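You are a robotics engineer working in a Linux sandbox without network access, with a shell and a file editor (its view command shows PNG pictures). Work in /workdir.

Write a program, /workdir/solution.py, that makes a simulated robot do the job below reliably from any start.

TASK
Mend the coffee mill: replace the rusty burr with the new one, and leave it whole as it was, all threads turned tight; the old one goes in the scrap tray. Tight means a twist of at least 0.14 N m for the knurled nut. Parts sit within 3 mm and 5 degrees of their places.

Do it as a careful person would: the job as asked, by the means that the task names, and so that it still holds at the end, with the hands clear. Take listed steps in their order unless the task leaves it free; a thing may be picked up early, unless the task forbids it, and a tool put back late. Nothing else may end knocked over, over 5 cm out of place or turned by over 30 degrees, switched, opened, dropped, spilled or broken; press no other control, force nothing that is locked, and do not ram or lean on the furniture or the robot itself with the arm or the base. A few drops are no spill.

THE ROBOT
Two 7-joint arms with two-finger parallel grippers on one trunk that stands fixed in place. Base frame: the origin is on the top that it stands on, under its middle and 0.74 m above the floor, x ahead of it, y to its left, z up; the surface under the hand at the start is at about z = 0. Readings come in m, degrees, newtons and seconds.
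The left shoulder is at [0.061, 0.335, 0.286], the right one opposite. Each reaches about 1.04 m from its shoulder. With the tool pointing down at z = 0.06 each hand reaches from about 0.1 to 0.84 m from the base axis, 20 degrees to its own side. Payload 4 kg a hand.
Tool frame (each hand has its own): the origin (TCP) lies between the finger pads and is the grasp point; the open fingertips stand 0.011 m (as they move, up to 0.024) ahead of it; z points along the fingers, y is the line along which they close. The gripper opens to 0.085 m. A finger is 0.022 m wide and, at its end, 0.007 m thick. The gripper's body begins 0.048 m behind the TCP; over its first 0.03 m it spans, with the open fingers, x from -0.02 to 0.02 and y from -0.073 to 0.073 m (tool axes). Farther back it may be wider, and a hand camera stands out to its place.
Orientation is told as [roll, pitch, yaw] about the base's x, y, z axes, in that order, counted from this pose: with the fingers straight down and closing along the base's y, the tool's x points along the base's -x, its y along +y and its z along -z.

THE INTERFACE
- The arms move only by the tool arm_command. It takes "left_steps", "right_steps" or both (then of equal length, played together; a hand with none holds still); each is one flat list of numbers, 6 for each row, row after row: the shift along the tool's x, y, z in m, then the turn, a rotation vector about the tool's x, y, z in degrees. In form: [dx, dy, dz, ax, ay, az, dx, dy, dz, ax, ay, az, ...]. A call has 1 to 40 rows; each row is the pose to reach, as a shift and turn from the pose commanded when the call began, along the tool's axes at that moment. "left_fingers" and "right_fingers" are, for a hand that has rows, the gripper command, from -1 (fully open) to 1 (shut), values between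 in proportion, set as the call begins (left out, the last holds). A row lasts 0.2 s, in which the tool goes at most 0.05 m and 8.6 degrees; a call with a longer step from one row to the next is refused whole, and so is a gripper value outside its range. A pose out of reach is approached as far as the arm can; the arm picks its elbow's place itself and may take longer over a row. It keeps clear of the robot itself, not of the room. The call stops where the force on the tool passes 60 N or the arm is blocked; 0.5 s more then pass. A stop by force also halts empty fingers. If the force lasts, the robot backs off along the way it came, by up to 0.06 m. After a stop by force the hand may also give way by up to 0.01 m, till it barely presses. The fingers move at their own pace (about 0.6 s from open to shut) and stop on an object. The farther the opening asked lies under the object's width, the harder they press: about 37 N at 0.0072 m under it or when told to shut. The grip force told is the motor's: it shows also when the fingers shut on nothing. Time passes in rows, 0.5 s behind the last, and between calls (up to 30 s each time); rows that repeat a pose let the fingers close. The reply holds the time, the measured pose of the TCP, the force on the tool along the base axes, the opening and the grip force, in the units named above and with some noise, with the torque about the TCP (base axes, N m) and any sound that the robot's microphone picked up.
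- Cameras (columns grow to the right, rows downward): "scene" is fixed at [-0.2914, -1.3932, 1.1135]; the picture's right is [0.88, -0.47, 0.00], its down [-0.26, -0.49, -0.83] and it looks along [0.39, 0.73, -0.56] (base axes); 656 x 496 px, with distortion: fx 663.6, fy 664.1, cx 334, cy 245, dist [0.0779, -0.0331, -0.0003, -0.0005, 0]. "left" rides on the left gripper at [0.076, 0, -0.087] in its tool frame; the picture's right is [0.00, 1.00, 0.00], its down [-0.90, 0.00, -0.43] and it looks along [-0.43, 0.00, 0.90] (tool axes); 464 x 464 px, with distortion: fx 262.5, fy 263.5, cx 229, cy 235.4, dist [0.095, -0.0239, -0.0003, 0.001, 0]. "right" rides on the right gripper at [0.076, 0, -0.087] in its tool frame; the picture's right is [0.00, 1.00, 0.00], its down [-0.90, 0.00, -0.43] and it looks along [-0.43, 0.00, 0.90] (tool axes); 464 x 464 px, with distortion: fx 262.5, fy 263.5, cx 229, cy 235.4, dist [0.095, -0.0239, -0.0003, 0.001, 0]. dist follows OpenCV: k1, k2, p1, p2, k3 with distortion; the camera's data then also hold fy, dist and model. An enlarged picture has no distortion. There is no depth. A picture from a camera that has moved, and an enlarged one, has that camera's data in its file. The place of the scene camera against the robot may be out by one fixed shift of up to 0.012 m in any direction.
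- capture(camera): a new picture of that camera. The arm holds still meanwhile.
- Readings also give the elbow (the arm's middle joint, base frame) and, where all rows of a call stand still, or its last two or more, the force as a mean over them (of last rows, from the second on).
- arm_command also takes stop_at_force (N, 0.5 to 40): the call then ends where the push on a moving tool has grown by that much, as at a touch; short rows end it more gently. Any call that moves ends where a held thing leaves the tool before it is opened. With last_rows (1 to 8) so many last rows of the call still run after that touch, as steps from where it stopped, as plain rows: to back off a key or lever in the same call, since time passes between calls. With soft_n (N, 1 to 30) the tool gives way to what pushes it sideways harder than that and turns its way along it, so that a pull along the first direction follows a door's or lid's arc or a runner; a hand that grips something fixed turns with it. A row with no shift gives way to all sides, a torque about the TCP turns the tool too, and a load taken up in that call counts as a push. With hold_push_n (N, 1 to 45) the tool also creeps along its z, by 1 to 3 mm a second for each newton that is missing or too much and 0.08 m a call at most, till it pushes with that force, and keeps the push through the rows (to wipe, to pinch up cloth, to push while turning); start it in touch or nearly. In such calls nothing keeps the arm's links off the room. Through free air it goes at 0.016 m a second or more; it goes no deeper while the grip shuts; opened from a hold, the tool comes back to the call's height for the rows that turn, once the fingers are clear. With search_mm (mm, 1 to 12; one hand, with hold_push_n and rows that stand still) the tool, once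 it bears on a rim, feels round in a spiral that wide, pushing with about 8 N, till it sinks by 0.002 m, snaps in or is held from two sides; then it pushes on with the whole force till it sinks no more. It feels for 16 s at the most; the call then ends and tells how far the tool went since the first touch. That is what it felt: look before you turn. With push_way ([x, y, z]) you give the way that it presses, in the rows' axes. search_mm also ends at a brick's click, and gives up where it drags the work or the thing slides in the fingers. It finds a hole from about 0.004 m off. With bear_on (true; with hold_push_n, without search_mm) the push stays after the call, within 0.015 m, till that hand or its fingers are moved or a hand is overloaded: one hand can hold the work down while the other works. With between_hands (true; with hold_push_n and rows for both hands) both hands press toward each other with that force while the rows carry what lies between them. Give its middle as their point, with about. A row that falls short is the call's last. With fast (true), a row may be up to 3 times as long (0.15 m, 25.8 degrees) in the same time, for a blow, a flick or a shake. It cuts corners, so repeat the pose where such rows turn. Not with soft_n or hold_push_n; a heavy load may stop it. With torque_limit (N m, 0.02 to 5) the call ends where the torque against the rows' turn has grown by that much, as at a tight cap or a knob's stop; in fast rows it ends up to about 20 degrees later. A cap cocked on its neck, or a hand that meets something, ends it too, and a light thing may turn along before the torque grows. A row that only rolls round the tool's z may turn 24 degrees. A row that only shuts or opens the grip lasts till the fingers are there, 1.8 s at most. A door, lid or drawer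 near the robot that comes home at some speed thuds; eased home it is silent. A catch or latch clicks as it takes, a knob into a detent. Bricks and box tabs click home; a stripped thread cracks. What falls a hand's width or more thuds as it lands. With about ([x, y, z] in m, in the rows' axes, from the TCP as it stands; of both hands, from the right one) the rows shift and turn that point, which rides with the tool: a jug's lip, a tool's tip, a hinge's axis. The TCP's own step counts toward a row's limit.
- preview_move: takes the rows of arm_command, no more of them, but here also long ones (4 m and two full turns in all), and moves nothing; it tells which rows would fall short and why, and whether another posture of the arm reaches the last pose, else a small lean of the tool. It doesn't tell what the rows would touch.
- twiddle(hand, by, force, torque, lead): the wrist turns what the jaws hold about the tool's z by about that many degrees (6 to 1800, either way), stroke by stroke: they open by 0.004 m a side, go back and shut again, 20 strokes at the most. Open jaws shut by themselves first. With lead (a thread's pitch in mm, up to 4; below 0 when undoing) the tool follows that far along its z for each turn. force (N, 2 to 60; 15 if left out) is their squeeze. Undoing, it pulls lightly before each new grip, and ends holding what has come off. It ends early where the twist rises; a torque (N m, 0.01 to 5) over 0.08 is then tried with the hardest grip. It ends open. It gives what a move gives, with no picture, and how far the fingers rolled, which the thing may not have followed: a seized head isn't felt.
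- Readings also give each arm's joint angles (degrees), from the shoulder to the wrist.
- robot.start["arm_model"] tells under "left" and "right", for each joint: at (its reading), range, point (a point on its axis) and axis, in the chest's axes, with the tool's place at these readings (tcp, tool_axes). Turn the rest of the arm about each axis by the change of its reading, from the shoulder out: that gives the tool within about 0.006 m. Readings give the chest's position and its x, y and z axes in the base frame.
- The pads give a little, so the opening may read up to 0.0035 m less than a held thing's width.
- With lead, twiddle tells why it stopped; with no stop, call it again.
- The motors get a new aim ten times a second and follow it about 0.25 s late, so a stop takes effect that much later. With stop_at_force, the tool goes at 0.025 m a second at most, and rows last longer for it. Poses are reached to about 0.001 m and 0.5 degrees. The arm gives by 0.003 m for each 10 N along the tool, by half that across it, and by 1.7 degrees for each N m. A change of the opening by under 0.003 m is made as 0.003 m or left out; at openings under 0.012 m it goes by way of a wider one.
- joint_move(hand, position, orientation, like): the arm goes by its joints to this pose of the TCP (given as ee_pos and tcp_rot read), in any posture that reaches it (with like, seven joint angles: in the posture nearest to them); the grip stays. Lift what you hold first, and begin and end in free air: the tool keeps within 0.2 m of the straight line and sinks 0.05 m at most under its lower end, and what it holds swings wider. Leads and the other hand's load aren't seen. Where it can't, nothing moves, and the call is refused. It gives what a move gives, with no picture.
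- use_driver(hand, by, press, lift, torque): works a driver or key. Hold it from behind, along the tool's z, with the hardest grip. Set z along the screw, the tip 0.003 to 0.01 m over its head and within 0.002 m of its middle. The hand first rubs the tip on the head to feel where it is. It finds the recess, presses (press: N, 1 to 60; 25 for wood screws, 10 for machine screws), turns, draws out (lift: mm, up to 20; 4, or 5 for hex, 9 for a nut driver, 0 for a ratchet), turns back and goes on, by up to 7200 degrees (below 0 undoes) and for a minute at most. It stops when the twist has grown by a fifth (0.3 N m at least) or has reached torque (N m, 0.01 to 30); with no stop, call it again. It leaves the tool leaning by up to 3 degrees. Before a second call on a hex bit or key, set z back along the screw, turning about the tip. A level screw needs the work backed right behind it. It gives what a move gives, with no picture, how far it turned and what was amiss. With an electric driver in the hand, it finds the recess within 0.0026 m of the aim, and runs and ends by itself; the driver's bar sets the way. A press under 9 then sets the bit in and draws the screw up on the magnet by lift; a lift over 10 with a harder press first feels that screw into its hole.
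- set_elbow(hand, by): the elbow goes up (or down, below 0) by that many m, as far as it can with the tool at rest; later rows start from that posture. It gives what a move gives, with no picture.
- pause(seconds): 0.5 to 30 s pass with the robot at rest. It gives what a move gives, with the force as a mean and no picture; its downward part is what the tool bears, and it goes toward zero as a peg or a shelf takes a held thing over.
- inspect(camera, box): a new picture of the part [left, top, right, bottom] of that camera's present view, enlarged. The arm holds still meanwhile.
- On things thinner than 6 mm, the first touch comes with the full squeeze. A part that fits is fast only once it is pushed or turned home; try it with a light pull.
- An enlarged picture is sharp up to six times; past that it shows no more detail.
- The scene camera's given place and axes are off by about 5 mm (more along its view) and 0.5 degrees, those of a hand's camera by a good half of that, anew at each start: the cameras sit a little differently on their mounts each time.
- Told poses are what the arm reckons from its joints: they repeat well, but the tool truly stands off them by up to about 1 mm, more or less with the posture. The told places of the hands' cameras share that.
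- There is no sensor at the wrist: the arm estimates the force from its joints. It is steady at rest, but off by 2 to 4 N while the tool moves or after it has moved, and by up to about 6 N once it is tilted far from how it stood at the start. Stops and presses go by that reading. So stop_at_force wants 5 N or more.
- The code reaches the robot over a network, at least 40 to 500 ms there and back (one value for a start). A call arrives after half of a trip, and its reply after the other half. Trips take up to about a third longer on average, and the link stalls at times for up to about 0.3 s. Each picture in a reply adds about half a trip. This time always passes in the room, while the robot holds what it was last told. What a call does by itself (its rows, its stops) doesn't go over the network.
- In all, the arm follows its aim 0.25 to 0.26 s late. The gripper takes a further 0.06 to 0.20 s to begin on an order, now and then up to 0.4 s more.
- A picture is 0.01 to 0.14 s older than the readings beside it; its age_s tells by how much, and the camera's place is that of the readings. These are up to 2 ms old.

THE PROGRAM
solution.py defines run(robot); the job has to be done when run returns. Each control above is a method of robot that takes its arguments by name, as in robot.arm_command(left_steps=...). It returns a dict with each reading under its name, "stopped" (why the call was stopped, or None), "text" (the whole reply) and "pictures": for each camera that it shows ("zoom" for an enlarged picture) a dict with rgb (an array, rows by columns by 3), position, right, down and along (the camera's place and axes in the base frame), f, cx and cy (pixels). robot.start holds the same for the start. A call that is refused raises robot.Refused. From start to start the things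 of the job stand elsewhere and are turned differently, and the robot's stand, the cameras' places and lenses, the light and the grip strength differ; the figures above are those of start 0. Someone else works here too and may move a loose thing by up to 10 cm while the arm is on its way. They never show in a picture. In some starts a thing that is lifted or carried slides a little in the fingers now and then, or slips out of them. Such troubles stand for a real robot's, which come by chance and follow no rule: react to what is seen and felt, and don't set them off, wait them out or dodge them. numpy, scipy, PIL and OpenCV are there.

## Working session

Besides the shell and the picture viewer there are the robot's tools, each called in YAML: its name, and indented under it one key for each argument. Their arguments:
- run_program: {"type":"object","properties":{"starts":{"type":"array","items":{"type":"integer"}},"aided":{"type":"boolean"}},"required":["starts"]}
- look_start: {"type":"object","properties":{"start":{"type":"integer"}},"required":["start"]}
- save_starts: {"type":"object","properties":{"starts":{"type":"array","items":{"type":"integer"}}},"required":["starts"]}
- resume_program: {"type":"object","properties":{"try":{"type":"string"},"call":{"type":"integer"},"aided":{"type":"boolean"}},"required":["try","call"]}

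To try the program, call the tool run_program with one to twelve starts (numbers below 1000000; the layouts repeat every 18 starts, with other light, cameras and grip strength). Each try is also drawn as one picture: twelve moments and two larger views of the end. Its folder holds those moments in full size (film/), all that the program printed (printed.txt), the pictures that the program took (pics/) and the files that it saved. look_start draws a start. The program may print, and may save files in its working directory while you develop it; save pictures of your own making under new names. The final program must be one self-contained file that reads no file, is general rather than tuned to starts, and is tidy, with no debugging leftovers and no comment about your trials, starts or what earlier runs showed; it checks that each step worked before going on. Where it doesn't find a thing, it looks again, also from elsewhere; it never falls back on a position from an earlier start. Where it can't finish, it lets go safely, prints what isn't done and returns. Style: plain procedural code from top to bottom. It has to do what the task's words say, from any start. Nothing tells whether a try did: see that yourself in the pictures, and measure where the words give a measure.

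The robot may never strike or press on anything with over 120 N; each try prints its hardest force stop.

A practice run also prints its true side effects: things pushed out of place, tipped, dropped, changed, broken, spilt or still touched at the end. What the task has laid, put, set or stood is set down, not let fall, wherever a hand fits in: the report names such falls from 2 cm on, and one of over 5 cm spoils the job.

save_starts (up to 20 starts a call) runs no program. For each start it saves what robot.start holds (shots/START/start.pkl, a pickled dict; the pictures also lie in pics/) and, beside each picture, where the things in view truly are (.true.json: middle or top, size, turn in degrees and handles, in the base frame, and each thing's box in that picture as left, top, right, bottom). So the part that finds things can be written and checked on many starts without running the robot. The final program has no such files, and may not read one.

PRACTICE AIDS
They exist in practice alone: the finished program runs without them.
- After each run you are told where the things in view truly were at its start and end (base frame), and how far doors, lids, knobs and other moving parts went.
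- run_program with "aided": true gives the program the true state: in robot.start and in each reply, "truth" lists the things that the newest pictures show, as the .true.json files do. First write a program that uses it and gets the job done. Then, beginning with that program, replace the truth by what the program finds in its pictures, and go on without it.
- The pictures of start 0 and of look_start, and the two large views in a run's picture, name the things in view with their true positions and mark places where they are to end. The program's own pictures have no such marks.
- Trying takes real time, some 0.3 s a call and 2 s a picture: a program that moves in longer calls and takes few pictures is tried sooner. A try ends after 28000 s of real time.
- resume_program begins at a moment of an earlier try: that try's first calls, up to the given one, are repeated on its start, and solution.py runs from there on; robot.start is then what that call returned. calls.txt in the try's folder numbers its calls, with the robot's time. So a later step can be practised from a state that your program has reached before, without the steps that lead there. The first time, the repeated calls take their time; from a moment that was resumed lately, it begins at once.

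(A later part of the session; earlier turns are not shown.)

```bash
cd /workdir && cat src/c_vision.py src/d_things.py
```

```text
# ---------------------------------------------------------------- pictures

def view_of(picture, mount):
    """A picture with its camera's data; mount is the camera's own shift and turn from its told pose."""
    axes = np.array([picture["right"], picture["down"], picture["along"]], float).T
    return SimpleNamespace(
        rgb=np.asarray(picture["rgb"], np.float32), position=np.array(picture["position"], float),
        axes=Rotation.from_matrix(axes).as_matrix(), focal=np.array([picture["f"], picture.get("fy", picture["f"])]),
        middle=np.array([picture["cx"], picture["cy"]]) - 0.5, bend=np.array(picture.get("dist", [0.0] * 5), float),
        mount=mount)


def seen_from(frame, view):
    """The same view, told in another frame."""
    position, axes = joined(inverse(frame), (view.position, view.axes))
    return SimpleNamespace(**{**vars(view), "position": position, "axes": axes})


def camera_pose(view):
    """The camera's place and axes, put right by what is known of its mount."""
    return view.position + view.axes @ view.mount[:3], view.axes @ turned(view.mount[3:])


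def pixels(view, points):
    place, axes = camera_pose(view)
    local = (points - place) @ axes
    x, y = np.moveaxis(np.clip(local[..., :2] / np.maximum(local[..., 2:], 1e-3), -1.3, 1.3), -1, 0)
    k1, k2, p1, p2 = view.bend[:4]
    square = x * x + y * y
    stretch = 1 + k1 * square + k2 * square ** 2
    bent = np.stack([x * stretch + 2 * p1 * x * y + p2 * (square + 2 * x * x),
                     y * stretch + 2 * p2 * x * y + p1 * (square + 2 * y * y)], -1)
    return bent * view.focal + view.middle


def sampled(image, spots):
    """The image at a 2-d array of pixel positions, zero outside of it."""
    return cv2.remap(image, np.ascontiguousarray(spots, np.float32), None, cv2.INTER_LINEAR)


def blurred(image, sigma):
    return cv2.GaussianBlur(image, (0, 0), sigma)


def level_grid(middle, reach, cell, z):
    """Points of a level square, indexed by x and then y."""
    steps = np.arange(-round(reach / cell), round(reach / cell) + 1) * cell
    x, y = np.meshgrid(middle[0] + steps, middle[1] + steps, indexing="ij")
    return np.stack([x, y, np.full_like(x, z)], -1)


def tints(view):
    """How green and how red each pixel is, whatever the brightness."""
    red, green, blue = np.moveaxis(np.log(blurred(view.rgb, 0.8) + 12), -1, 0)
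    return green - (red + blue) / 2, red - green


def bare_table(view):
    """Mask of the pixels that show the table's smooth green top."""
    greenness = tints(view)[0]
    smooth = np.log(blurred(view.rgb, 0.9) + 25)
    slope = np.hypot(*np.gradient(smooth, axis=(0, 1))).max(-1)
    likely = (greenness > 0.05) & (slope < 0.02)
    if likely.mean() < 0.02:
        return np.zeros(likely.shape, np.float32)
    usual = np.median(greenness[likely])
    mask = (greenness > 0.62 * usual) & (greenness < 1.75 * usual) & (slope < 0.022 + 2 * np.median(slope[likely]))
    patches, count = ndimage.label(cv2.morphologyEx(mask.astype(np.uint8), cv2.MORPH_OPEN, np.ones((7, 7))))
    return ((np.bincount(patches.ravel()) > 500)[patches] & (patches > 0)).astype(np.float32)


# ---------------------------------------------------------------- finding a shape by its edges
# A shape is an array of edge points: x, y, z, the edge's direction, and the side from which it shows.

ALWAYS, NEAR_SIDE, FAR_SIDE = 0, 1, -1


def ring(radius, z, count, shows=ALWAYS, x=0.0, y=0.0):
    angles = np.arange(count) * 2 * np.pi / count
    cos, sin, zero = np.cos(angles), np.sin(angles), np.zeros(count)
    return np.c_[x + radius * cos, y + radius * sin, z + zero, -sin, cos, zero, shows + zero]


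def line(start, end, count, shows=ALWAYS):
    way = np.subtract(end, start)
    shares = 0.06 + 0.88 * (np.arange(count)[:, None] + 0.5) / count
    return np.c_[start + shares * way, np.tile(way / np.linalg.norm(way), (count, 1)), np.full(count, shows)]


def oblong(half_x, half_y, z, count, shows=ALWAYS):
    corners = [(half_x, half_y, z), (-half_x, half_y, z), (-half_x, -half_y, z), (half_x, -half_y, z)]
    return np.vstack([line(corners[index - 1], corners[index], count, shows) for index in range(4)])


def placed(shape, thing):
    return np.c_[thing[0] + shape[:, :3] @ thing[1].T, shape[:, 3:6] @ thing[1].T, shape[:, 6]]


def matches(view, shape, symmetry, middle, reach, cell, count):
    """The upright poses around a place at which a shape's edges match the picture best."""
    radius = np.linalg.norm(shape[:, :2], axis=1).max()
    yaws = np.arange(0, max(symmetry, 0.1), min(np.degrees(1.5 * cell / radius), 10))
    margin = int(radius / cell) + 2
    size = 2 * round(reach / cell) + 1
    depth = np.linalg.norm(view.position - middle)
    image = blurred(view.rgb, max(0.3, 0.4 * cell * view.focal[0] / depth))
    inside = cv2.erode(np.ones(image.shape[:2], np.float32), np.ones((9, 9)), borderValue=0)
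    maps = np.zeros((len(yaws), size, size), np.float32)
    heights = np.round(shape[:, 2] / (2 * cell))
    for height in np.unique(heights):
        level = shape[heights == height]
        z = level[:, 2].mean()
        spots = pixels(view, level_grid(middle, (size // 2 + margin) * cell, cell, middle[2] + z))
        slope_x, slope_y = np.gradient(sampled(image, spots), axis=(0, 1))
        flow = ((slope_x + 1j * slope_y) ** 2).sum(-1) * (sampled(inside, spots) > 0.99)
        flow /= np.abs(flow) + 60
        real, imaginary = blurred(flow.real.copy(), 0.7), blurred(flow.imag.copy(), 0.7)
        for index, yaw in enumerate(yaws):
            turn = np.exp(1j * np.radians(yaw))
            offsets, ways = (level[:, 0] + 1j * level[:, 1]) * turn / cell, ((level[:, 3] + 1j * level[:, 4]) * turn) ** 2
            for offset, way in zip(offsets, ways.astype(np.complex64)):
                x, y = margin + round(offset.real), margin + round(offset.imag)
                maps[index] -= way.real * real[x:x + size, y:y + size] + way.imag * imaginary[x:x + size, y:y + size]
    best = maps.max(0)
    peaks = np.argwhere(best == ndimage.maximum_filter(best, 9))
    peaks = peaks[np.argsort(-best[tuple(peaks.T)])[:count]]
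    return [upright(middle + np.r_[peak - len(best) // 2, 0] * cell, yaws[maps[:, peak[0], peak[1]].argmax()])
            for peak in peaks]


def edge_offsets(view, shape, thing, window):
    """For each point of a placed shape: where it is, the way across its edge, how far off the picture's edge
    lies that way, and how distinct that edge is (0 to 1)."""
    edges = placed(shape, thing)
    facing = np.sum(np.cross(edges[:, 3:6], thing[1][:, 2]) * (view.position - edges[:, :3]), axis=1)
    points, ways = np.hsplit(edges[edges[:, 6] * facing >= 0, :6], 2)
    sights = points - camera_pose(view)[0]
    across = np.cross(sights, ways)
    across /= np.linalg.norm(across, axis=1, keepdims=True)
    pixel = np.median(sights @ view.axes[:, 2]) / view.focal[0]
    step = max(window / 12, pixel / 2)
    steps = np.arange(-int(window / step) - 2, int(window / step) + 3) * step
    probes = points[:, None] + steps[:, None] * across[:, None]
    image = blurred(view.rgb, max(0.7, 0.8 * step / pixel))
    spots = [pixels(view, probes + slide * pixel * ways[:, None]) for slide in (-2, 0, 2)]
    slopes = np.linalg.norm(np.gradient(np.mean([sampled(image, spot) for spot in spots], 0), axis=1), axis=-1)
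    slopes *= max(1, pixel / step)
    is_peak = (slopes[:, 1:-1] >= slopes[:, :-2]) & (slopes[:, 1:-1] > slopes[:, 2:])
    rating = np.sqrt(slopes[:, 1:-1]) * is_peak * np.exp(-0.7 * (steps[1:-1] / window) ** 2)
    peak = rating.argmax(1) + 1
    before, top, after = (slopes[np.arange(len(peak)), peak + shift] for shift in (-1, 0, 1))
    offsets = steps[peak] + step * np.clip((after - before) / (2 * np.maximum(2 * top - before - after, 1e-6)), -1, 1)
    seen = ((spots[1] > 3) & (spots[1] < np.array(view.rgb.shape[1::-1]) - 4)).all((1, 2)) & is_peak.any(1)
    return points, across, offsets, np.clip((top - 2) / 6, 0, 1) * seen


def fitted(views, shape, thing, slack, windows, mount_slack=None):
    """Move a shape onto the pictures' edges. slack tells how far it may be off (3 shifts in m, 3 turns in
    degrees); with mount_slack the camera's mount is fitted as well. Returns the pose and the share of edges found."""
    free_mount = mount_slack is not None
    stiffness = 0.001 / np.r_[slack, mount_slack if free_mount else np.ones(6)]
    change, start, mount = np.zeros(12), thing, views[0].mount
    for window in np.repeat(windows, 2):
        rows, offsets, weights = [], [], []
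        for view in views:
            points, across, offset, weight = edge_offsets(view, shape, thing, window)
            place, axes = camera_pose(view)
            camera = -np.c_[across @ axes, np.radians(np.cross(points - place, across)) @ axes] * free_mount
            rows.append(np.c_[across, np.radians(np.cross(points - thing[0], across)), camera])
            offsets.append(offset)
            weights.append(weight)
        rows, offsets, weights = np.vstack(rows), np.concatenate(offsets), np.concatenate(weights)
        step = np.zeros(12)
        for scale in (1.0, 0.6, 0.4, 0.3):
            trust = weights / (1 + ((offsets - rows @ step) / (scale * window)) ** 2) ** 2
            step = np.linalg.solve(rows.T * trust @ rows + np.diag(stiffness ** 2),
                                   rows.T * trust @ offsets - stiffness ** 2 * change)
        change += step
        thing = start[0] + change[:3], turned(change[3:6]) @ start[1]
        if free_mount:
            for view in views:
                view.mount = mount + change[6:]
    return thing, np.mean(weights * (np.abs(offsets - rows @ step) < 0.4 * windows[-1]))


# ---------------------------------------------------------------- the things
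# A thing's frame stands in the middle of its foot. It is found by its edges and looks the same after a turn by
# symmetry (0: round). Its columns (x, y, radius, top) enclose it; from above it covers a radius around x = middle.
# Of a part, seat and entry are the heights of its foot on the mill when home and where it begins to go on;
# grips are the tool's possible poses in its frame, and width is what the fingers then read.

def grips_at(point, depth, leans, spins):
    """Tool poses with a point so far ahead of the TCP, at all these leans and turns about the part's z."""
    return stacked([joined(upright(ORIGIN, spin), backed((np.array(point), tool_axes(0, lean)), depth))
                    for lean in leans for spin in spins])


def body(profile, x=0.0):
    """Rings round a turned body whose profile is told as radius and height."""
    return np.vstack([ring(radius, z, 12, ALWAYS, x) for radius, z in profile])


ALL_ROUND = range(0, 360, 10)
SPINDLE_TOP, TRAY_FLOOR = 0.206, 0.004
THREAD_PITCH, THREAD_TURNS, TIGHT = 0.001, 6.2, 0.14
SPINDLE = np.vstack([ring(0.002, SPINDLE_TOP, 24), ring(0.003, SPINDLE_TOP - 0.001, 24, FAR_SIDE)])
SCREWS = np.vstack([ring(0.0029, 0.1157, 8, ALWAYS, x, y) for x in (-0.0496, 0.0496) for y in (-0.0496, 0.0496)])
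BURR_PROFILE = [(0.022, 0.0), (0.022, 0.002), (0.0116, 0.0235), (0.0095, 0.0245), (0.0095, 0.0677), (0.0068, 0.0803)]
NUT_PROFILE = [(0.0141, 0.0), (0.0141, 0.0115), (0.0119, 0.012), (0.009, 0.0155), (0.005, 0.0173), (0.0005, 0.018)]
HOPPER_PROFILE = [(0.0245, 0.0), (0.0245, 0.027), (0.039, 0.038), (0.048, 0.05), (0.051, 0.062)]
KNOB_PROFILE = [(0.0065, 0.011), (0.0052, 0.016), (0.0095, 0.0225), (0.0118, 0.029), (0.0095, 0.035), (0.004, 0.0378)]
KNOB_X = 0.087

MILL = SimpleNamespace(
    edges=np.vstack([oblong(0.0631, 0.0631, 0.112, 14), SCREWS]), symmetry=90, radius=0.097,
    columns=[(0, 0, 0.075, 0.12), (0, 0, 0.004, SPINDLE_TOP)]
    + [(x, y, 0.032, 0.12) for x in (-0.046, 0.046) for y in (-0.046, 0.046)])
TRAY = SimpleNamespace(edges=oblong(0.0617, 0.0541, 0.028, 14), symmetry=180, radius=0.08, columns=[(0, 0, 0.08, 0.028)])
NUT = SimpleNamespace(
    edges=np.vstack([ring(0.0119, 0.012, 24), ring(0.0141, 0.011, 40, FAR_SIDE), ring(0.0141, 0.0, 40, NEAR_SIDE)]),
    symmetry=0, hull=body(NUT_PROFILE), columns=[(0, 0, 0.014, 0.018)], middle=0.0, radius=0.014,
    seat=0.196, entry=SPINDLE_TOP, grips=grips_at((0, 0, 0.002), FINGERTIP, [ORIGIN], ALL_ROUND), width=0.0278)
CRANK = SimpleNamespace(
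    edges=np.vstack([oblong(0.0118, 0.0118, 0.0118, 8), oblong(0.0063, 0.0063, 0.0118, 6),
                     oblong(0.0118, 0.0118, 0.0, 6, NEAR_SIDE)]
                    + [line((0.012, y, 0.011), (0.07, y, 0.011), 16) for y in (-0.0084, 0.0084)]),
    symmetry=360, hull=np.vstack([oblong(0.012, 0.012, z, 4) for z in (0, 0.012)] + [body(KNOB_PROFILE, KNOB_X)]),
    columns=[(0, 0, 0.017, 0.012), (0.03, 0, 0.017, 0.012), (0.06, 0, 0.017, 0.012), (KNOB_X, 0, 0.012, 0.038)],
    middle=0.043, radius=0.056, seat=0.183, entry=0.1935,
    grips=grips_at((0, 0, 0.002), FINGERTIP, [ORIGIN], (0, 180)), width=0.024)
HOPPER = SimpleNamespace(
    edges=np.vstack([ring(0.0509, 0.061, 56), ring(0.0488, 0.0625, 24), ring(0.0237, 0.0275, 28)]),
    symmetry=0, hull=body(HOPPER_PROFILE), columns=[(0, 0, 0.052, 0.063)], middle=0.0, radius=0.052,
    seat=0.113, entry=0.122, grips=grips_at((0, -0.0507, 0.0725), 0, [(11.5, 0, 0)], ALL_ROUND), width=0.005)
BURR = SimpleNamespace(
    edges=np.vstack([ring(0.0035, 0.0803, 24), oblong(0.0059, 0.0059, 0.0803, 8), ring(0.0095, 0.0677, 20),
                     ring(0.0116, 0.0235, 20, NEAR_SIDE), ring(0.022, 0.0006, 40)]),
    symmetry=90, hull=body(BURR_PROFILE), columns=[(0, 0, 0.022, 0.024), (0, 0, 0.01, 0.082)], middle=0.0, radius=0.022,
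    seat=0.113, entry=SPINDLE_TOP,
    grips=grips_at((0, 0, 0.065), 0, [(0, pitch, 0) for pitch in range(-24, 33, 4)], ALL_ROUND), width=0.0188)
KINDS = {"mill": MILL, "tray": TRAY, "nut": NUT, "crank": CRANK, "hopper": HOPPER, "rusty burr": BURR, "new burr": BURR}


# ---------------------------------------------------------------- how a part that has fallen may lie
# Each such rest counts as a kind of thing with a level frame of its own. righted is the pose in which it is let go
# when it is turned over; from there it settles the right way up, or into the next rest on the way to that.

def tipped(hull, rotvec):
    """The pose in which a hull, turned by a rotation vector, touches the table with its middle above the origin."""
    points = hull[:, :3] @ turned(rotvec).T
    return -at((points.min(0) + points.max(0)) / 2, points[:, 2].min()), turned(rotvec)


def flanks(profile, side, x=0.0):
    """The two outlines of a turned body that lie toward a side and away from it."""
    corners = [np.array([(x, 0, z) + sign * radius * np.array(side) for radius, z in profile]) for sign in (-1, 1)]
    return np.vstack([line(one, other, int(length(other - one) / 0.0025)) for row in corners for one, other in zip(row, row[1:])])


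def fingertips_low(tool, gap):
    """The height of the fingertips' lowest corner."""
    return tool[0][2] + FINGERTIP * tool[1][2, 2] - np.abs(tool[1][2, :2]) @ (0.011, gap / 2 + 0.007)


def rest_of(part, tipping, edges, hold, width, righting, leans, yaw=0, symmetry=360):
    """A part tipped by a rotation vector. Its edges and the point to hold are told in its own frame; the tool,
    at a yaw, leans against the righting turn by one of the leans."""
    frame = tipped(part.hull, tipping)
    hull, edges = placed(part.hull, frame), placed(np.vstack(edges), frame)
    edges = edges[(edges[:, 6] == ALWAYS) | (edges[:, 6] * np.cross(edges[:, 3:6], frame[1][:, 2])[:, 2] > 0.3)]
    edges[:, 6] = ALWAYS
    radius, pivot = length(hull[:, :2]).max(), np.array(righting) / length(righting)
    grips = [backed((frame[0] + frame[1] @ hold, tool_axes(yaw + half, -lean * pivot)), FINGERTIP - 0.007)
             for half in (0, 180) for lean in leans]
    return SimpleNamespace(
        edges=edges, symmetry=symmetry, hull=hull, columns=[(0, 0, radius, hull[:, 2].max())], middle=0.0, radius=radius,
        grips=stacked([raised(grip, max(0.002 - fingertips_low(grip, width), 0)) for grip in grips]), width=width,
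        righted=tipped(hull, righting))


def crank_on_its_side(side):
    corners = [(x, side * 0.0118, z) for x, z in ((-0.0118, 0), (0.0118, 0), (0.0118, 0.0118), (-0.0118, 0.0118))]
    edges = [line(corners[index - 1], corners[index], 6) for index in range(4)] + [flanks(KNOB_PROFILE, (1, 0, 0), KNOB_X)]
    edges += [line((0.013, side * 0.0084, z), (0.08, side * 0.0084, z), 16) for z in (0.007, 0.011)]
    return rest_of(CRANK, (side * 82, 0, 0), edges, (KNOB_X, 0, 0.029), 0.0236, (-side * 64, 0, 0), range(0, 41, 8), 90)


LYING_BURR = rest_of(
    BURR, (0, 100.4, 0),
    [flanks(BURR_PROFILE[:5], (0, 1, 0)), line((-0.006, -0.006, 0.0803), (-0.006, 0.006, 0.0803), 5)]
    + [ring(radius, z, count, NEAR_SIDE) for radius, z, count in ((0.022, 0, 40), (0.011, 0.024, 20), (0.0095, 0.0677, 20))],
    (0, 0, 0.052), BURR.width, (0, -88, 0), range(-24, 49, 8))
RESTS = {
    "nut": [
        rest_of(NUT, (0, 90, 0), [flanks(NUT_PROFILE, (0, 1, 0))] + [ring(0.0141, z, 32, NEAR_SIDE) for z in (0, 0.0115)],
                (0, 0, 0.008), NUT.width, (0, -66, 0), range(0, 41, 8)),
        rest_of(NUT, (0, 180, 0), [ring(0.0141, 0, 32), ring(0.0032, 0, 32)],
                (0, 0, 0.006), NUT.width, (0, -90, 0), (32, 40, 48, 56), symmetry=0)],
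    "crank": [
        crank_on_its_side(1), crank_on_its_side(-1),
        rest_of(CRANK, (0, 165, 0), [oblong(0.0118, 0.0118, 0, 8), oblong(0.0063, 0.0063, 0, 6)]
                + [line((0.014, y, 0.007), (0.085, y, 0.007), 16) for y in (-0.0084, 0.0084)],
                (0.07, 0, 0.006), 0.0168, (42, 0, 0), (0,))],
    "hopper": [
        rest_of(HOPPER, (0, 66, 0), [flanks(HOPPER_PROFILE, (0, 1, 0)), ring(0.0509, 0.062, 56), ring(0.0245, 0, 36, NEAR_SIDE)],
                (0, 0, 0.011), 0.049, (0, -48, 0), (-12, -6, 0)),
        rest_of(HOPPER, (0, 180, 0), [ring(0.0509, 0.06, 48), ring(0.0245, 0, 32), ring(0.015, 0, 24)],
                (0, 0, 0.012), 0.049, (0, -108, 0), (40, 48, 56), symmetry=0)],
    "rusty burr": [LYING_BURR],
    "new burr": [LYING_BURR],
}


def shape_of(job, name):
    """A thing's edges; the mill's depend on what is on it."""
    if name != "mill":
        return job.kinds[name].edges
    if "nut" not in job.mounted:
        return np.vstack([MILL.edges, SPINDLE])
    return np.vstack([MILL.edges] + [placed(part.edges, upright(part.seat * UP, 0)) for part in (HOPPER, NUT)])


def is_upright(job, name):
    return job.kinds[name] is KINDS[name]


def seat_of(job, name):
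    """The pose that a part has on the whole mill."""
    return joined(job.things["mill"], upright(KINDS[name].seat * UP, job.crank_turn))


def note_pose(job, name, thing):
    """Keep a thing's new pose; what is on the mill goes along with it."""
    if name == "mill":
        change = joined(thing, inverse(job.things["mill"]))
        job.things.update({part: joined(change, job.things[part]) for part in job.mounted & set(job.things)})
    job.things[name] = thing
```

```bash
cd /workdir && cat src/e_room.py src/f_look.py
```

```text
# ---------------------------------------------------------------- the room on the table

CHART_MIDDLE, CHART_REACH, CHART_CELL = np.array([0.35, 0.0, 0.0]), 0.8, 0.01
CHART = level_grid(CHART_MIDDLE, CHART_REACH, CHART_CELL, 0)
CHART_LEVELS = np.arange(0, 0.33, 0.02)
TRUNK = [(-0.02, 0, 0.045, 0.8), (0.015, 0, 0.05, 0.15)]        # x, y, radius and top
HAND_BALLS = np.array(                                           # x, y, z and radius, in the tool's frame
    [(0, side * y, z, radius) for y, z, radius in ((0.024, 0.012, 0.012), (0.03, -0.016, 0.018), (0.045, -0.055, 0.027))
     for side in (-1, 1)]
    + [(0.068, y, -0.1, 0.032) for y in (-0.025, 0.025)]
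    + [(0, 0, z, 0.048) for z in (-0.1, -0.15, -0.2, -0.25)] + [(0, 0, -WRIST_TO_TCP, 0.065)])
FINGER_BALLS = 4


def past_the_fingers(view):
    """Mask of the part of a plain picture that the open fingers leave free."""
    mask = np.zeros(view.rgb.shape[:2], np.float32)
    mask[3:275, 3:-3] = mask[275:430, 150:310] = 1
    return mask


def chart_room(job):
    """Chart where the table is bare, and how far each cell above it is from clutter. A cell counts as free air
    if the table shows through it or through one below it; the job's own things are left out."""
    masks = [bare_table(view) * past_the_fingers(view) for view in job.overviews]
    free = np.stack([np.max([sampled(mask, pixels(view, CHART + z * UP))
                             for view, mask in zip(job.overviews, masks)], 0) for z in CHART_LEVELS], -1) > 0.5
    for name, thing in job.things.items():
        free[apart(CHART, thing[0]) < KINDS[name].radius + 0.015] = True
    job.bare = free[..., 0].copy()
    free = np.pad(np.cumsum(free, -1) > 0, ((0, 0), (0, 0), (0, 8)), constant_values=True)
    job.gaps = ndimage.distance_transform_edt(free, sampling=(CHART_CELL, CHART_CELL, CHART_LEVELS[1]))


def charted(chart, points):
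    """What a flat or a solid chart holds at these points."""
    index = (points - CHART[0, 0]) / (CHART_CELL, CHART_CELL, CHART_LEVELS[1])
    return ndimage.map_coordinates(chart, np.moveaxis(index, -1, 0)[:chart.ndim], order=1, mode="nearest")


def hidden(job, view, ignored):
    """Chart of where the table is known to lie behind something in a view."""
    blocked, known = np.zeros(CHART.shape[:2], bool), columns(job, ignored)
    for z in np.arange(0.02, 0.3, 0.02):
        points = CHART + (view.position - CHART) * z / view.position[2]
        blocked |= charted(job.gaps, points) < 0.008
        for x, y, radius, top in known:
            blocked |= (apart(points, np.array([x, y, 0])) < radius + 0.008) & (z < top + 0.02)
    return blocked


def columns(job, ignored):
    """The job's things as upright cylinders: x, y, radius and top."""
    return [(*(thing[0] + thing[1] @ (x, y, 0))[:2], radius, thing[0][2] + top)
            for name, thing in job.things.items() if name not in ignored
            for x, y, radius, top in job.kinds[name].columns]


def table_room(job, ignored):
    """Chart of how far each cell of the table is from anything that stands on it, and from its edge."""
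    room = ndimage.distance_transform_edt(job.bare, sampling=CHART_CELL)
    for x, y, radius, _ in columns(job, ignored):
        room = np.minimum(room, apart(CHART, np.array([x, y, 0])) - radius)
    return room


def brink(job):
    """Chart of how close each cell is to the table's edge: 1 at the edge, falling to 0 within."""
    top = np.zeros(job.bare.shape, np.uint8)
    cv2.fillConvexPoly(top, cv2.convexHull(cv2.findNonZero(ndimage.binary_opening(job.bare, iterations=3) * np.uint8(1))), 1)
    return np.exp(-ndimage.distance_transform_edt(top, sampling=CHART_CELL) / 0.1)


def clearance(job, hand, tool, ignored, load=()):
    """The least gap between the hand or arm and anything around; load adds the balls of a held part."""
    elbow, wrist = arm_points(hand, *tool)
    balls = [(tool[0] + tool[1] @ ball[:3], ball[3]) for ball in [*HAND_BALLS, *load]]
    balls += [(middle, 0.05) for middle in np.linspace(wrist, elbow, 5)[1:]]
    balls += [(elbow + share * (SHOULDER[hand] - elbow), 0.05) for share in (0.2, 0.4, 0.6)]
    middles, radii = np.stack([middle for middle, _ in balls], -2), np.array([radius for _, radius in balls])
    gaps = np.full(middles.shape[:-1], np.inf) if job.gaps is None else charted(job.gaps, middles)
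    body = slice(FINGER_BALLS, len(HAND_BALLS))
    gaps[..., body] = np.minimum(gaps[..., body], middles[..., body, 2])
    robot = TRUNK + [(*SHOULDER[arm][:2], 0.06, 0.35 if arm == hand else 0.8) for arm in HANDS]
    for x, y, radius, top in robot + columns(job, ignored):
        beside = np.hypot(middles[..., 0] - x, middles[..., 1] - y) - radius
        gaps = np.minimum(gaps, np.hypot(np.maximum(beside, 0), np.maximum(middles[..., 2] - top, 0)))
    return (gaps - radii).min(-1)


def ease(job, hand, tool, lift=0.0, ignored=()):
    """Rates a pose, and the way up from it, by the margin (m) that it leaves; EASY at best, below 0 it won't do."""
    twist = np.abs(wrist_turn(hand, *tool) - 180)
    margin = np.min([-overreach(hand, *tool), -overreach(hand, *raised(tool, lift)), 0.001 * (145 - twist),
                     clearance(job, hand, tool, ignored)], 0)
    return np.minimum(margin, EASY) - 2e-5 * twist


# ---------------------------------------------------------------- choosing hands, grips, places and ways

SPINS = np.arange(0, 360, 10)
CARRY_HEIGHT, WAY_CELL = 0.04, 0.025


def clear_height(place):
    """How far a part has to rise from a place to be in free air."""
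    return max(SPINDLE_TOP + 0.015 - place[2], 0.01) if place[2] > 0.1 else CARRY_HEIGHT


def supports(job, place):
    """The things on or in which a part at this place stands."""
    if place[2] > 0.1:
        return {"mill"} | job.mounted
    return {"tray"} if apart(place, job.things["tray"][0]) < 0.05 else set()


def ease_with(job, hand, name, thing, grip):
    """Rates holding a part at poses that are all on the mill, all in the tray or all on the table."""
    place = thing[0].reshape(-1, 3)[0]
    return ease(job, hand, joined(thing, grip), clear_height(place), {name} | supports(job, place))


def awkwardness(tool, former):
    """A little for a tool that leans, and for one that has to turn far from a former pose."""
    cosine = (np.sum(tool[1] * former[1], (-2, -1)) - 1) / 2
    return 4e-6 * tilt_of(tool) ** 2 + 4e-5 * np.degrees(np.arccos(np.clip(cosine, -1, 1)))


def best_grip(job, name, targets=None, grips=None):
    """The margin, the hand and its pose in the part's frame that best suit both where the part is
    and one of the poses to which it may go."""
    grips, options = grips or job.kinds[name].grips, []
    tools = joined(job.things[name], grips)
    for hand in HANDS:
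        here = ease_with(job, hand, name, job.things[name], grips)
        there, awkward = np.full((1, len(here)), EASY), awkwardness(tools, tools)
        if targets:
            ends = targets[0][..., None, :], targets[1][:, None]
            there = ease_with(job, hand, name, ends, grips)
            awkward = awkward + awkwardness(joined(ends, grips), tools)
        margin = np.minimum(here, there)
        rating = margin + 0.1 * np.maximum(here, there) - awkward - 0.012 * (hand != job.hand)
        end, index = np.unravel_index(rating.argmax(), rating.shape)
        options.append((rating[end, index], margin[end, index], hand, (grips[0][index], grips[1][index])))
    return max(options, key=lambda option: option[0])[1:]


def turns_of(thing, symmetry):
    """A pose at all its turns by multiples of symmetry."""
    return stacked([spun(thing, spin) for spin in SPINS[SPINS % max(symmetry, 1) == 0]])


def best_of(job, targets, cost=0.0):
    """The margin and the pose, of several, that is easiest to reach with the held part."""
    margin = ease_with(job, job.hand, job.held, targets, job.grip)
    index = np.argmax(margin - awkwardness(joined(targets, job.grip), pose(job, job.hand)) - cost)
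    return margin[index], (targets[0][index], targets[1][index])


def parking_places(job, name, near):
    """Poses for a part on the bare table, away from all else and close to a place, with what each costs."""
    kind = job.kinds[name]
    spare = (table_room(job, {name}) - kind.radius)[::2, ::2].ravel()
    spots = CHART[::2, ::2].reshape(-1, 3)
    reach = apart(spots, SHOULDER[job.hand])
    seen = ndimage.distance_transform_edt(sampled(bare_table(job.glance), pixels(job.glance, CHART)) > 0.5, CHART_CELL)
    risk = 0.1 * brink(job) + 0.04 * (seen < kind.radius + 0.01)
    cost = (0.2 * apart(spots, near) - np.minimum(spare, 0.06) + risk[::2, ::2].ravel()) / 3
    chosen = [index for index in np.argsort(cost) if spare[index] > 0.015 and 0.27 < reach[index] < 0.7][:150]
    if not chosen:
        raise Unfinished(f"there is no free place for the {name}")
    index, spin = (grid.ravel() for grid in np.meshgrid(chosen, SPINS[::2]))
    return upright(spots[index] - kind.middle * heading(spin), spin), cost[index]


def low_way(job, goal):
    """Poses that take the held part to a tool pose: low, over the bare table, and clear of everything.
    None if there is no such way."""
    hand, start = job.hand, pose(job, job.hand)
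    outline = placed(job.kinds[job.held].hull, inverse(job.grip))[:, :3]
    hang = max(-(outline @ start[1][2]).min(), -(outline @ goal[1][2]).min())
    low, high = np.minimum(start[0], goal[0]) - 0.3, np.maximum(start[0], goal[0]) + 0.3
    low[2], high[2] = CARRY_HEIGHT + hang, 0.36 + hang
    grid = np.meshgrid(*[np.arange(*limits, WAY_CELL) for limits in zip(low, high)])
    places = np.vstack([start[0], goal[0], np.stack(grid, -1).reshape(-1, 3)])
    share = length(places - start[0]) / (length(places - start[0]) + length(places - goal[0]) + 1e-9)
    first, last = coordinates(hand, start), coordinates(hand, goal)
    rows = np.c_[places, first[3:] + np.outer(share, (last - first)[3:])]
    tools = tool_at(rows)
    load = [np.r_[point, 0.003] for point in outline[::len(outline) // 16]]
    margin = np.minimum(clearance(job, hand, tools, {job.held}, load), EASY - 2 * overreach(hand, *tools))
    exposure = charted(1 + 3 * np.exp(-np.maximum(table_room(job, {job.held}), 0) / 0.05) + 30 * brink(job), places)
    cost = 0.05 + np.abs(places[:, 2] - hang) * exposure + 0.1 * (np.maximum(EASY - margin, 0) / 0.01) ** 3
    one, other = spatial.cKDTree(places).query_pairs(1.8 * WAY_CELL, output_type="ndarray").T
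    links = (length(places[one] - places[other]) + 1e-6) * (cost[one] + cost[other])
    graph = sparse.csr_matrix((links, (one, other)), shape=(len(places),) * 2)
    way, following = [0], dijkstra(graph, directed=False, indices=1, return_predecessors=True)[1]
    while way[-1] > 1 or len(way) == 1:
        way.append(following[way[-1]])
    if way[-1] != 1 or margin[way].min() < min(0.01, *margin[:2]) - 0.004:
        return None
    smooth = ndimage.gaussian_filter1d(rows[way], 0.7, axis=0, mode="nearest")
    stations = [start] + [tool_at(row) for row in smooth[1:-1]] + [goal]
    return [tool for pair in zip(stations, stations[1:]) for tool in path_between(hand, *pair)]


def viewpoints(job, hand, place):
    """Poses from which the hand's camera looks down on a place from different sides, the best first."""
    tools = []
    for turn in (180, 90, 270):
        yaw = azimuth(hand, place) + turn
        spot = at(place, LOOK_Z) + 0.045 * heading(yaw)
        spot -= max(apart(spot, SHOULDER[hand]) - 0.85, 0) * heading(azimuth(hand, spot))
        tools.append((spot, eased(hand, spot, tool_axes(yaw))))
    return [tool for tool in tools if ease(job, hand, tool) > -0.01]

# ---------------------------------------------------------------- looking

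SURVEY = ((30, 0.33, 0.50, 10), (18, 0.60, 0.48, 35), (-25, 0.55, 0.48, 30), (-75, 0.42, 0.48, 20))
ON_THE_LEVEL = (0.02, 0.02, 1e-4, 0.02, 0.02, 10)
FOUND, SURE = 0.3, 0.45


def survey_pose(hand, bearing, reach, z, lean):
    """The bearing is told for the right arm, from its shoulder; the left arm mirrors it."""
    bearing *= 1 if hand == "right" else -1
    return at(SHOULDER[hand] + reach * heading(bearing), z), tool_axes(bearing + 180, lean * heading(bearing - 90))


def snapshot(job, hand):
    return view_of(job.robot.capture(camera=hand)["pictures"][hand], job.eyes[hand].mount)


def close_up(job, hand, shape, thing, margin):
    """An enlarged picture of a shape at a pose, and of a margin (m) around it."""
    eye, tool = job.eyes[hand], pose(job, hand)
    points = placed(shape, joined(inverse(tool), thing))[:, :3]
    spots, size = pixels(eye, points), len(eye.rgb) - 1
    low, high = np.clip(spots.min(0), 0, size), np.clip(spots.max(0), 0, size)
    half = (high - low).max() / 2 + margin * eye.focal[0] / np.linalg.norm(points.mean(0) - eye.position)
    half = int(np.clip(half, size / 11, size / 2))
    x, y = (int(value) for value in np.clip((low + high) / 2, half, size - half))
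    return view_of(job.robot.inspect(camera=hand, box=[x - half, y - half, x + half, y + half])["pictures"]["zoom"], eye.mount)


def closer_look(job, hand, name, guess):
    """The pose of a thing that stands within a centimetre of a guess, and the share of its edges that show."""
    shape, symmetry = shape_of(job, name), job.kinds[name].symmetry
    view = close_up(job, hand, shape, guess, 0.012)
    starts = matches(view, shape, symmetry, guess[0], 0.01, 0.0008, 2)
    thing, share = max((fitted([view], shape, start, ON_THE_LEVEL, (0.002, 0.001)) for start in starts),
                       key=lambda fit: fit[1])
    former = yaw_of(job.things.get(name, guess))
    return upright(at(thing[0], guess[0][2]), former + (wrapped(yaw_of(thing) - former, symmetry) if symmetry else 0)), share


def sight(job, hand, name):
    """Look for a thing from where the hand is: first at its last known place, then all around that."""
    last = job.things[name]
    thing, share = closer_look(job, hand, name, last)
    if share < SURE and name not in job.mounted:
        for guess in matches(snapshot(job, hand), shape_of(job, name), job.kinds[name].symmetry, last[0], 0.14, 0.002, 4):
            if share < SURE:
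                thing, share = max((thing, share), closer_look(job, hand, name, guess), key=lambda fit: fit[1])
    if share > FOUND:
        note_pose(job, name, thing)
    return share > FOUND


def find(job, name):
    """See a thing with the hand at work, from other sides if need be. Returns whether it stood where it was thought to."""
    hand, before = job.hand, job.things[name]
    steady = name not in job.mounted or find(job, "mill")
    if not sight(job, hand, name):
        steady = False
        for tool in viewpoints(job, hand, job.things[name][0]):
            travel(job, hand, *tool, height=LOOK_Z)
            if sight(job, hand, name):
                break
        else:
            raise Lost(name)
    after = job.things[name]
    return steady and apart(before[0], after[0]) < 0.012 and abs(wrapped(yaw_of(after) - yaw_of(before))) < 12


def height_of(job, name, guess):
    """The height of the foot of a thing that stands on the mill's axis."""
    shape = KINDS[name].edges
    view = close_up(job, job.hand, shape, guess, 0.012)
    fits = [fitted([view], shape, raised(guess, shift), (5e-5, 5e-5, 0.02, 0.02, 0.02, 1), (0.002, 0.001))
            for shift in (-0.008, -0.004, 0, 0.004, 0.008)]
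    return max(fits, key=lambda fit: fit[1])[0][0][2]


def calibrate(job, hand):
    """Fit the mill's pose together with the camera's mount to views from several sides. Returns whether that worked."""
    shape, views = shape_of(job, "mill"), []
    tools = viewpoints(job, hand, job.things["mill"][0])
    for tool in tools:
        travel(job, hand, *tool, height=LOOK_Z if views else TRAVEL_Z)
        views.append(snapshot(job, hand))
        job.overviews.append(views[-1])
        if len(views) == 1:
            mill = matches(views[0], shape, 90, job.things["mill"][0], 0.14, 0.003, 1)[0]
        views.append(close_up(job, hand, shape, mill, 0.008))
    if not views:
        return False
    mill, share = fitted(views, shape, mill, ON_THE_LEVEL, (0.008, 0.004, 0.002, 0.001), [0.003] * 3 + [0.4] * 3)
    former = yaw_of(job.things["mill"])
    if share > FOUND:
        note_pose(job, "mill", upright(at(mill[0], 0), former + wrapped(yaw_of(mill) - former, 90)))
    if share > SURE:
        job.eyes[hand].mount = views[0].mount
        job.calibrated.add(hand)
    return share > SURE


def take_turn(job, hand):
    """Make this the hand at work: the other one goes aside, and this one's camera gets calibrated."""
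    if job.hand not in (None, hand):
        travel(job, job.hand, *survey_pose(job.hand, *SURVEY[-1]))
    job.hand = hand
    for _ in range(2):
        if hand not in job.calibrated:
            calibrate(job, hand)


def best_hand(job, places):
    """The hand that has these places most at arm's length; the one at work is preferred."""
    return min(HANDS, key=lambda hand: max(abs(apart(place, SHOULDER[hand]) - 0.48) for place in places)
               - 0.2 * (hand == job.hand))


def likely_places(views, name):
    """Where the mill (brass amid copper), the tray (red) or the new burr (thin, standing alone) may be, best first."""
    cell, scores = 0.005, []
    cells = level_grid(CHART_MIDDLE, CHART_REACH, cell, 0)
    distance = np.hypot(*np.mgrid[-23:24, -23:24]) * cell

    def seen(view, mask, z, shift=0.0):
        return sampled(mask * past_the_fingers(view), pixels(view, cells + z * UP + shift))

    def spread(chart, inner, outer):
        band = ((distance >= inner) & (distance <= outer)).astype(np.float32)
        return cv2.filter2D(chart, -1, band / band.sum())

    for view in views:
        bare, (greenness, redness) = bare_table(view), tints(view)
        red = np.clip(4 * redness - 1, 0, 1)
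        if name == "mill":
            brass = np.clip((2 * greenness + redness - 0.35) / 0.3, 0, 1) * ((redness > -0.05) & (redness < 0.42))
            scores.append(spread(seen(view, red, 0.172), 0.02, 0.046) * spread(seen(view, brass, 0.207), 0, 0.012))
        elif name == "tray":
            scores.append(spread(seen(view, red, 0.028), 0, 0.05) * spread(seen(view, bare, 0.02), 0.085, 0.11))
        else:
            away = cells - at(view.position, 0)
            away /= np.linalg.norm(away, axis=-1, keepdims=True) + 1e-9
            around = [(z, sign * gap * np.cross(away, UP)) for z, gap in ((0, 0.04), (0.04, 0.036), (0.08, 0.028))
                      for sign in (-1, 1)] + [(0.085, 0.026 * away), (0, -0.04 * away)]
            scores.append(np.mean([seen(view, 1 - bare, z) for z in (0.01, 0.03, 0.05, 0.07)], 0)
                          * np.mean([seen(view, bare, z, shift) for z, shift in around], 0) ** 2)
    score = blurred(np.sort(scores, 0)[-3:].mean(0), 1.0)
    peaks = (score == ndimage.maximum_filter(score, 15)) & (score > 0.005)
    places = cells[peaks][np.argsort(-score[peaks])]
    return [place for place in places if min(apart(place, SHOULDER[hand]) for hand in HANDS) < 0.92]


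def survey(job, sway):
    """Pictures of the whole table from both hands, which end aside."""
    views = [snapshot(job, hand) for hand in HANDS]
    for bearing, reach, z, lean in SURVEY:
        for hand in HANDS:
            travel(job, hand, *survey_pose(hand, bearing + sway, reach, z, lean))
            views.append(snapshot(job, hand))
    return views


def identify(job, name, place):
    """Go and see whether a thing is at a likely place."""
    job.things[name] = upright(place, 0)
    take_turn(job, best_hand(job, [place]))
    if name == "mill":
        seen = job.hand in job.calibrated
    else:
        tools = viewpoints(job, job.hand, place)
        if tools:
            travel(job, job.hand, *tools[0])
            job.overviews.append(snapshot(job, job.hand))
        seen = bool(tools) and sight(job, job.hand, name)
    if not seen:
        del job.things[name]
    return seen


def find_things(job):
    """Find the mill, the new burr and the tray, and chart what else stands on the table."""
    for sway in (0, -12):
        views = survey(job, sway)
        job.overviews += views
        guesses = {name: likely_places(views, name)[:count] for name, count in (("mill", 3), ("new burr", 10), ("tray", 5))}
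        job.hand = best_hand(job, [CHART_MIDDLE] + [places[0] for places in guesses.values() if places])
        for name, places in guesses.items():
            if name not in job.things and not any(identify(job, name, place) for place in places):
                break
            if name == "mill":
                note_parts(job)
        else:
            return chart_room(job)
    raise Unfinished(f"the {name} was not found")


def note_parts(job):
    """See which way the crank points, and keep the poses of the parts on the mill."""
    mill, arm = job.things["mill"], KINDS["crank"].edges[-32:]
    crank = matches(snapshot(job, job.hand), arm, 360, at(mill[0], KINDS["crank"].seat), 0, 0.0015, 1)[0]
    job.crank_turn = yaw_of(crank) - yaw_of(mill)
    job.things.update({name: seat_of(job, name) for name in job.mounted})
```

```bash
cd /workdir && cat src/g_steps.py src/h_fallen.py
```

```text
# ---------------------------------------------------------------- taking and placing

FINGER_PLAY = 0.018


def set_fingers(job, gap):
    play(job, job.hand, [pose(job, job.hand)], gap=gap)


def squeeze(job, name):
    """Grip as hard as the fingers can. Returns whether they then read the part's width."""
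    set_fingers(job, 0.0)
    return abs(opening(job) - job.kinds[name].width) < 0.003


def rise(job, height, step=0.02, **options):
    return move(job, job.hand, *raised(pose(job, job.hand), height), step=step, **options)


def lower(job, tool, step=0.005):
    """Gently down to a pose, unless the hand is held up twice at one height. Returns the height that is left."""
    for _ in range(TRIES):
        before = pose(job, job.hand)[0][2]
        if not move(job, job.hand, *tool, step=step, stop_at_force=8) or before - pose(job, job.hand)[0][2] < 0.002:
            break
    return pose(job, job.hand)[0][2] - tool[0][2]


def reach_for(job, name):
    """Bring the open fingers round a part, looking on the way. Returns False if it has moved or they are held up."""
    hand = job.hand
    travel(job, hand, *above(hand, joined(job.things[name], job.grip)))
    job.glance = snapshot(job, hand)
    if not find(job, name):
        return False
    move(job, hand, *backed(joined(job.things[name], job.grip), 0.08), gap=job.kinds[name].width + FINGER_PLAY, rest=1)
    if is_upright(job, name) and not find(job, name):
        return False
    tool = joined(job.things[name], job.grip)
    move(job, hand, *backed(tool, 0.045))
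    return lower(job, tool) < 0.003


def draw_back(job, name):
    """Open the fingers round a part and draw them off it."""
    set_fingers(job, job.kinds[name].width + FINGER_PLAY)
    move(job, job.hand, *backed(pose(job, job.hand), 0.075), step=0.02)


def grasp(job, name, targets=None):
    """Close the fingers on a part where it stands, so that it can go to one of the targets."""
    for _ in range(TRIES):
        margin, hand, job.grip = best_grip(job, name, targets)
        if margin < -0.015:
            raise Unfinished(f"no hand can get at the {name}")
        take_turn(job, hand)
        if reach_for(job, name):
            if squeeze(job, name):
                job.held = name
                return
            draw_back(job, name)
    raise Unfinished(f"the {name} could not be gripped")


def check_hold(job):
    """See how the part sits in the fingers now."""
    if not is_upright(job, job.held):
        return
    kind, expected = job.kinds[job.held], held_pose(job)
    view = seen_from(expected, close_up(job, job.hand, kind.edges, expected, 0.008))
    slack = (0.003, 0.003, 0.003, 3, 3, 3 if kind.symmetry else 0.01)
    thing, share = fitted([view], kind.edges, upright(ORIGIN, 0), slack, (0.003, 0.0015, 0.0008))
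    if share > FOUND and (length(thing[0]) > 0.0025 or tilt_of(thing) > 4):
        job.grip = joined(inverse(thing), job.grip)


def lift(job):
    """Draw the held part straight up into free air."""
    check_hold(job)
    rise(job, clear_height(job.things[job.held][0]), step=0.01)
    job.mounted.discard(job.held)


def carry(job, thing):
    """Bring the held part to a pose."""
    place, axes = joined(thing, job.grip)
    goal = place, eased(job.hand, place, axes)
    way = low_way(job, goal)
    if way:
        check_arrival(job, job.hand, place, play(job, job.hand, way))
    else:
        travel(job, job.hand, *goal)


def release(job, height):
    """Let go of the held part, whose foot is at that height."""
    name, thing = job.held, held_pose(job)
    job.things[name], job.held = upright(at(thing[0], height), yaw_of(thing)), None
    draw_back(job, name)


def set_down(job, target):
    """Stand the held part at a pose below the hand, and see that it stands."""
    name = job.held
    check_hold(job)
    move(job, job.hand, *joined(raised(target, 0.012), job.grip), step=0.02)
    if lower(job, joined(raised(target, -0.001), job.grip), step=0.003) > 0.006:
        raise Unfinished(f"the {name} was held up above the table")
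    release(job, target[0][2])
    find(job, name)


def park(job):
    """Stand the held part on the bare table near the mill."""
    margin, target = best_of(job, *parking_places(job, job.held, job.things["mill"][0]))
    if margin < -0.005:
        raise Unfinished(f"there is no free place for the {job.held}")
    carry(job, raised(target, CARRY_HEIGHT))
    set_down(job, target)


def feel_in(job):
    """Let the robot feel round for the hole with the held part."""
    tool = pose(job, job.hand)
    play(job, job.hand, [tool] * 3, hold_push_n=8, search_mm=3, push_way=(-tool[1][2]).tolist())


def put_on(job, symmetry, home):
    """Set the held part on the mill, with its foot at the height home."""
    name, kind = job.held, KINDS[job.held]
    for _ in range(TRIES):
        carry(job, raised(best_of(job, turns_of(seat_of(job, name), symmetry))[1], SPINDLE_TOP + 0.045 - kind.seat))
        if not find(job, "new burr" if name == "crank" else "mill"):
            continue
        check_hold(job)
        seat = best_of(job, turns_of(seat_of(job, name), symmetry))[1]
        if name == "crank":
            seat = spun(seat, wrapped(yaw_of(job.things["new burr"]) - yaw_of(seat), 90))
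        tool = joined((at(seat[0], home), seat[1]), job.grip)
        move(job, job.hand, *raised(tool, SPINDLE_TOP + 0.006 - home), step=0.02, rest=1)
        if lower(job, raised(tool, max(kind.entry - 0.008 - home, 0)), step=0.004) > 0.002:
            feel_in(job)
            tool = at(pose(job, job.hand)[0], tool[0][2]), tool[1]
        if held_pose(job)[0][2] < kind.entry - 0.002 and lower(job, raised(tool, -0.001)) < 0.003:
            check_hold(job)
            if held_pose(job)[0][2] < home + 0.0025:
                job.mounted.add(name)
                return
        rise(job, SPINDLE_TOP + 0.015 - held_pose(job)[0][2], step=0.01)
    raise Unfinished(f"the {name} did not go on")


# ---------------------------------------------------------------- the nut

STROKE, ROLL_STEP = 220, 13
NUT_GRIP = 0.002 + FINGERTIP


def roll(job, angle, wait=0, **options):
    """Turn the hand about its own axis alone; an angle above 0 is counterclockwise from above."""
    tool = pose(job, job.hand)
    angles = np.linspace(0, angle, int(abs(angle) / ROLL_STEP) + 2)[1:]
    return play(job, job.hand, [tool] * wait + [spun(tool, -part) for part in angles], **options)


def take_nut(job, turn, foot):
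    """Grip the nut on the spindle anew, with the wrist turned from its middle."""
    roll(job, 180 + turn - wrist_turn(job.hand, *pose(job, job.hand)), wait=3, gap=NUT.width + 0.012)
    axis = at(job.things["mill"][0], foot + NUT_GRIP)
    move(job, job.hand, axis, tool_axes(azimuth(job.hand, axis) + 180 + turn))
    if not squeeze(job, "nut"):
        raise Lost("nut")


def stroke(job, angle, foot, **options):
    """One stroke on the nut, whose foot is at about that height; an angle above 0 undoes it."""
    take_nut(job, -angle / 2, foot)
    return roll(job, angle, **options)


def mean_twist(job):
    """Turn the nut on in small steps; once it is home the pads slide round it. Returns the mean twist that takes."""
    take_nut(job, 30, NUT.seat)
    twists = []
    for _ in range(20):
        roll(job, -3)
        twists.append(job.reply[job.hand + "_wrist_torque"][2])
    return np.mean(twists)


def undo_nut(job):
    """Unscrew the nut; ends holding it just clear of the spindle."""
    grasp(job, "nut")
    for spare in (0.4, 1.6, 2.8, 4.0):
        job.held = None
        while job.nut_turns < THREAD_TURNS + spare:
            stroke(job, STROKE, NUT.seat + THREAD_PITCH * min(job.nut_turns, THREAD_TURNS - 0.4))
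            job.nut_turns += STROKE / 360
        job.held, job.things["nut"], start = "nut", held_pose(job), pose(job, job.hand)
        rise(job, 0.007, step=0.002, rest=2)
        if job.reply[job.hand + "_contact_force"][2] > -7 and height_of(job, "nut", held_pose(job)) > SPINDLE_TOP - 0.001:
            return
        lower(job, start, step=0.002)
    raise Unfinished("the nut does not come off")


def do_up_nut(job):
    """Screw the nut, which sits on the start of its thread, down and tight."""
    job.held, turns = None, 0.0
    while turns < 2 * THREAD_TURNS:
        foot = NUT.seat + THREAD_PITCH * max(THREAD_TURNS - turns, 0)
        stopped = stroke(job, -STROKE, foot, **({"hold_push_n": 5} if turns < 1.5 else {"torque_limit": 0.2}))
        turns += STROKE / 360
        if (stopped and turns > THREAD_TURNS - 2) or turns > THREAD_TURNS + 0.5:
            twist = mean_twist(job)
            if twist > TIGHT + 0.03:
                draw_back(job, "nut")
                job.things["nut"] = seat_of(job, "nut")
                return twist
    raise Unfinished("the nut did not get tight")


# ---------------------------------------------------------------- parts that have fallen

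def strange_places(job, name, views):
    """Places at which the table was bare before and is covered in all the views that should show it."""
    bare, seen = np.zeros((2,) + CHART.shape[:2], bool)
    for view in views:
        spots = pixels(view, CHART + 0.005 * UP)
        bare |= sampled(bare_table(view), spots) > 0.5
        seen |= (sampled(past_the_fingers(view), spots) > 0.5) & ~hidden(job, view, {name})
    patches = blurred((seen & ~bare & (table_room(job, {name}) > 0.005)).astype(np.float32), 1.5)
    return list(CHART[(patches == ndimage.maximum_filter(patches, 9)) & (patches > 0.17)])


def views_of(job, place, radius):
    """Plain and enlarged pictures of a place from two sides."""
    take_turn(job, best_hand(job, [place]))
    set_fingers(job, FULL_OPENING)
    plain, enlarged = [], []
    for tool in viewpoints(job, job.hand, place)[:2]:
        travel(job, job.hand, *tool, height=LOOK_Z)
        plain.append(snapshot(job, job.hand))
        enlarged.append(close_up(job, job.hand, ring(radius, 0.01, 12), upright(place, 0), 0.0))
    return plain, enlarged


def best_rest(views, kinds, place, reach):
    """The share of edges found, the kind and the pose of whichever kind best fits the views around a place."""
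    fits = [(0.0, None, None)]
    for kind in kinds:
        for view in views:
            for start in matches(view, kind.edges, kind.symmetry, place, reach + kind.middle, 0.0015, 2):
                thing, share = fitted(views, kind.edges, start, ON_THE_LEVEL, (0.003, 0.0015, 0.001))
                fits.append((share, kind, upright(at(thing[0], place[2]), yaw_of(thing))))
    return max(fits, key=lambda fit: fit[0])


def search(job, name):
    """Find a lost part and how it lies: on the spindle, in the tray, or wherever the table is newly covered."""
    near, kinds = job.things[name][0], [KINDS[name]] + RESTS[name]
    size = max(kind.radius for kind in kinds)
    views, visited, surveyed, place = [], [], False, at(near, 0)
    for _ in range(14):
        plain, enlarged = views_of(job, place, size + 0.045)
        views += plain
        visited.append(place)
        share, kind, thing = best_rest(enlarged, kinds, place, 0.04)
        if share > SURE:
            job.kinds[name], job.things[name], job.glance = kind, thing, plain[0]
            return
        while True:
            places = strange_places(job, name, views) + [raised(job.things["tray"], TRAY_FLOOR)[0]]
            places = [place for place in places if min(length(place - other) for other in visited) > 0.025]
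            if places or surveyed:
                break
            views, surveyed = views + survey(job, 0), True
        if not places:
            break
        place = min(places, key=lambda place: apart(place, near))
    raise Unfinished(f"the {name} is nowhere to be seen")


def turn_over(job, name):
    """Take a fallen part, turn it toward the upright, and let it settle on a free place."""
    kind, found = job.kinds[name], job.things[name]
    if not kind.symmetry:
        job.things[name] = max((spun(found, spin) for spin in SPINS),
                               key=lambda thing: ease_with(job, job.hand, name, thing, kind.grips).max())
    places, cost = parking_places(job, name, found[0])
    targets = joined(places, kind.righted)
    grasp(job, name, targets)
    lift(job)
    margin, target = best_of(job, targets, cost)
    if margin < -0.005:
        raise Unfinished(f"there is no room to turn the {name} over")
    carry(job, raised(target, CARRY_HEIGHT))
    tool = joined(target, job.grip)
    lower(job, raised(tool, max(0.002 - fingertips_low(tool, kind.width + FINGER_PLAY), 0)))
    release(job, 0.0)
    move(job, job.hand, *above(job.hand, pose(job, job.hand)))


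def recover(job, name):
    """Find a lost part and, unless it is scrap, stand it the right way up."""
    job.mounted.discard(name)
    draw_back(job, name)
    for _ in range(TRIES):
        search(job, name)
        if is_upright(job, name) or name == "rusty burr":
            return
        turn_over(job, name)
    raise Unfinished(f"the {name} does not stand up")
```

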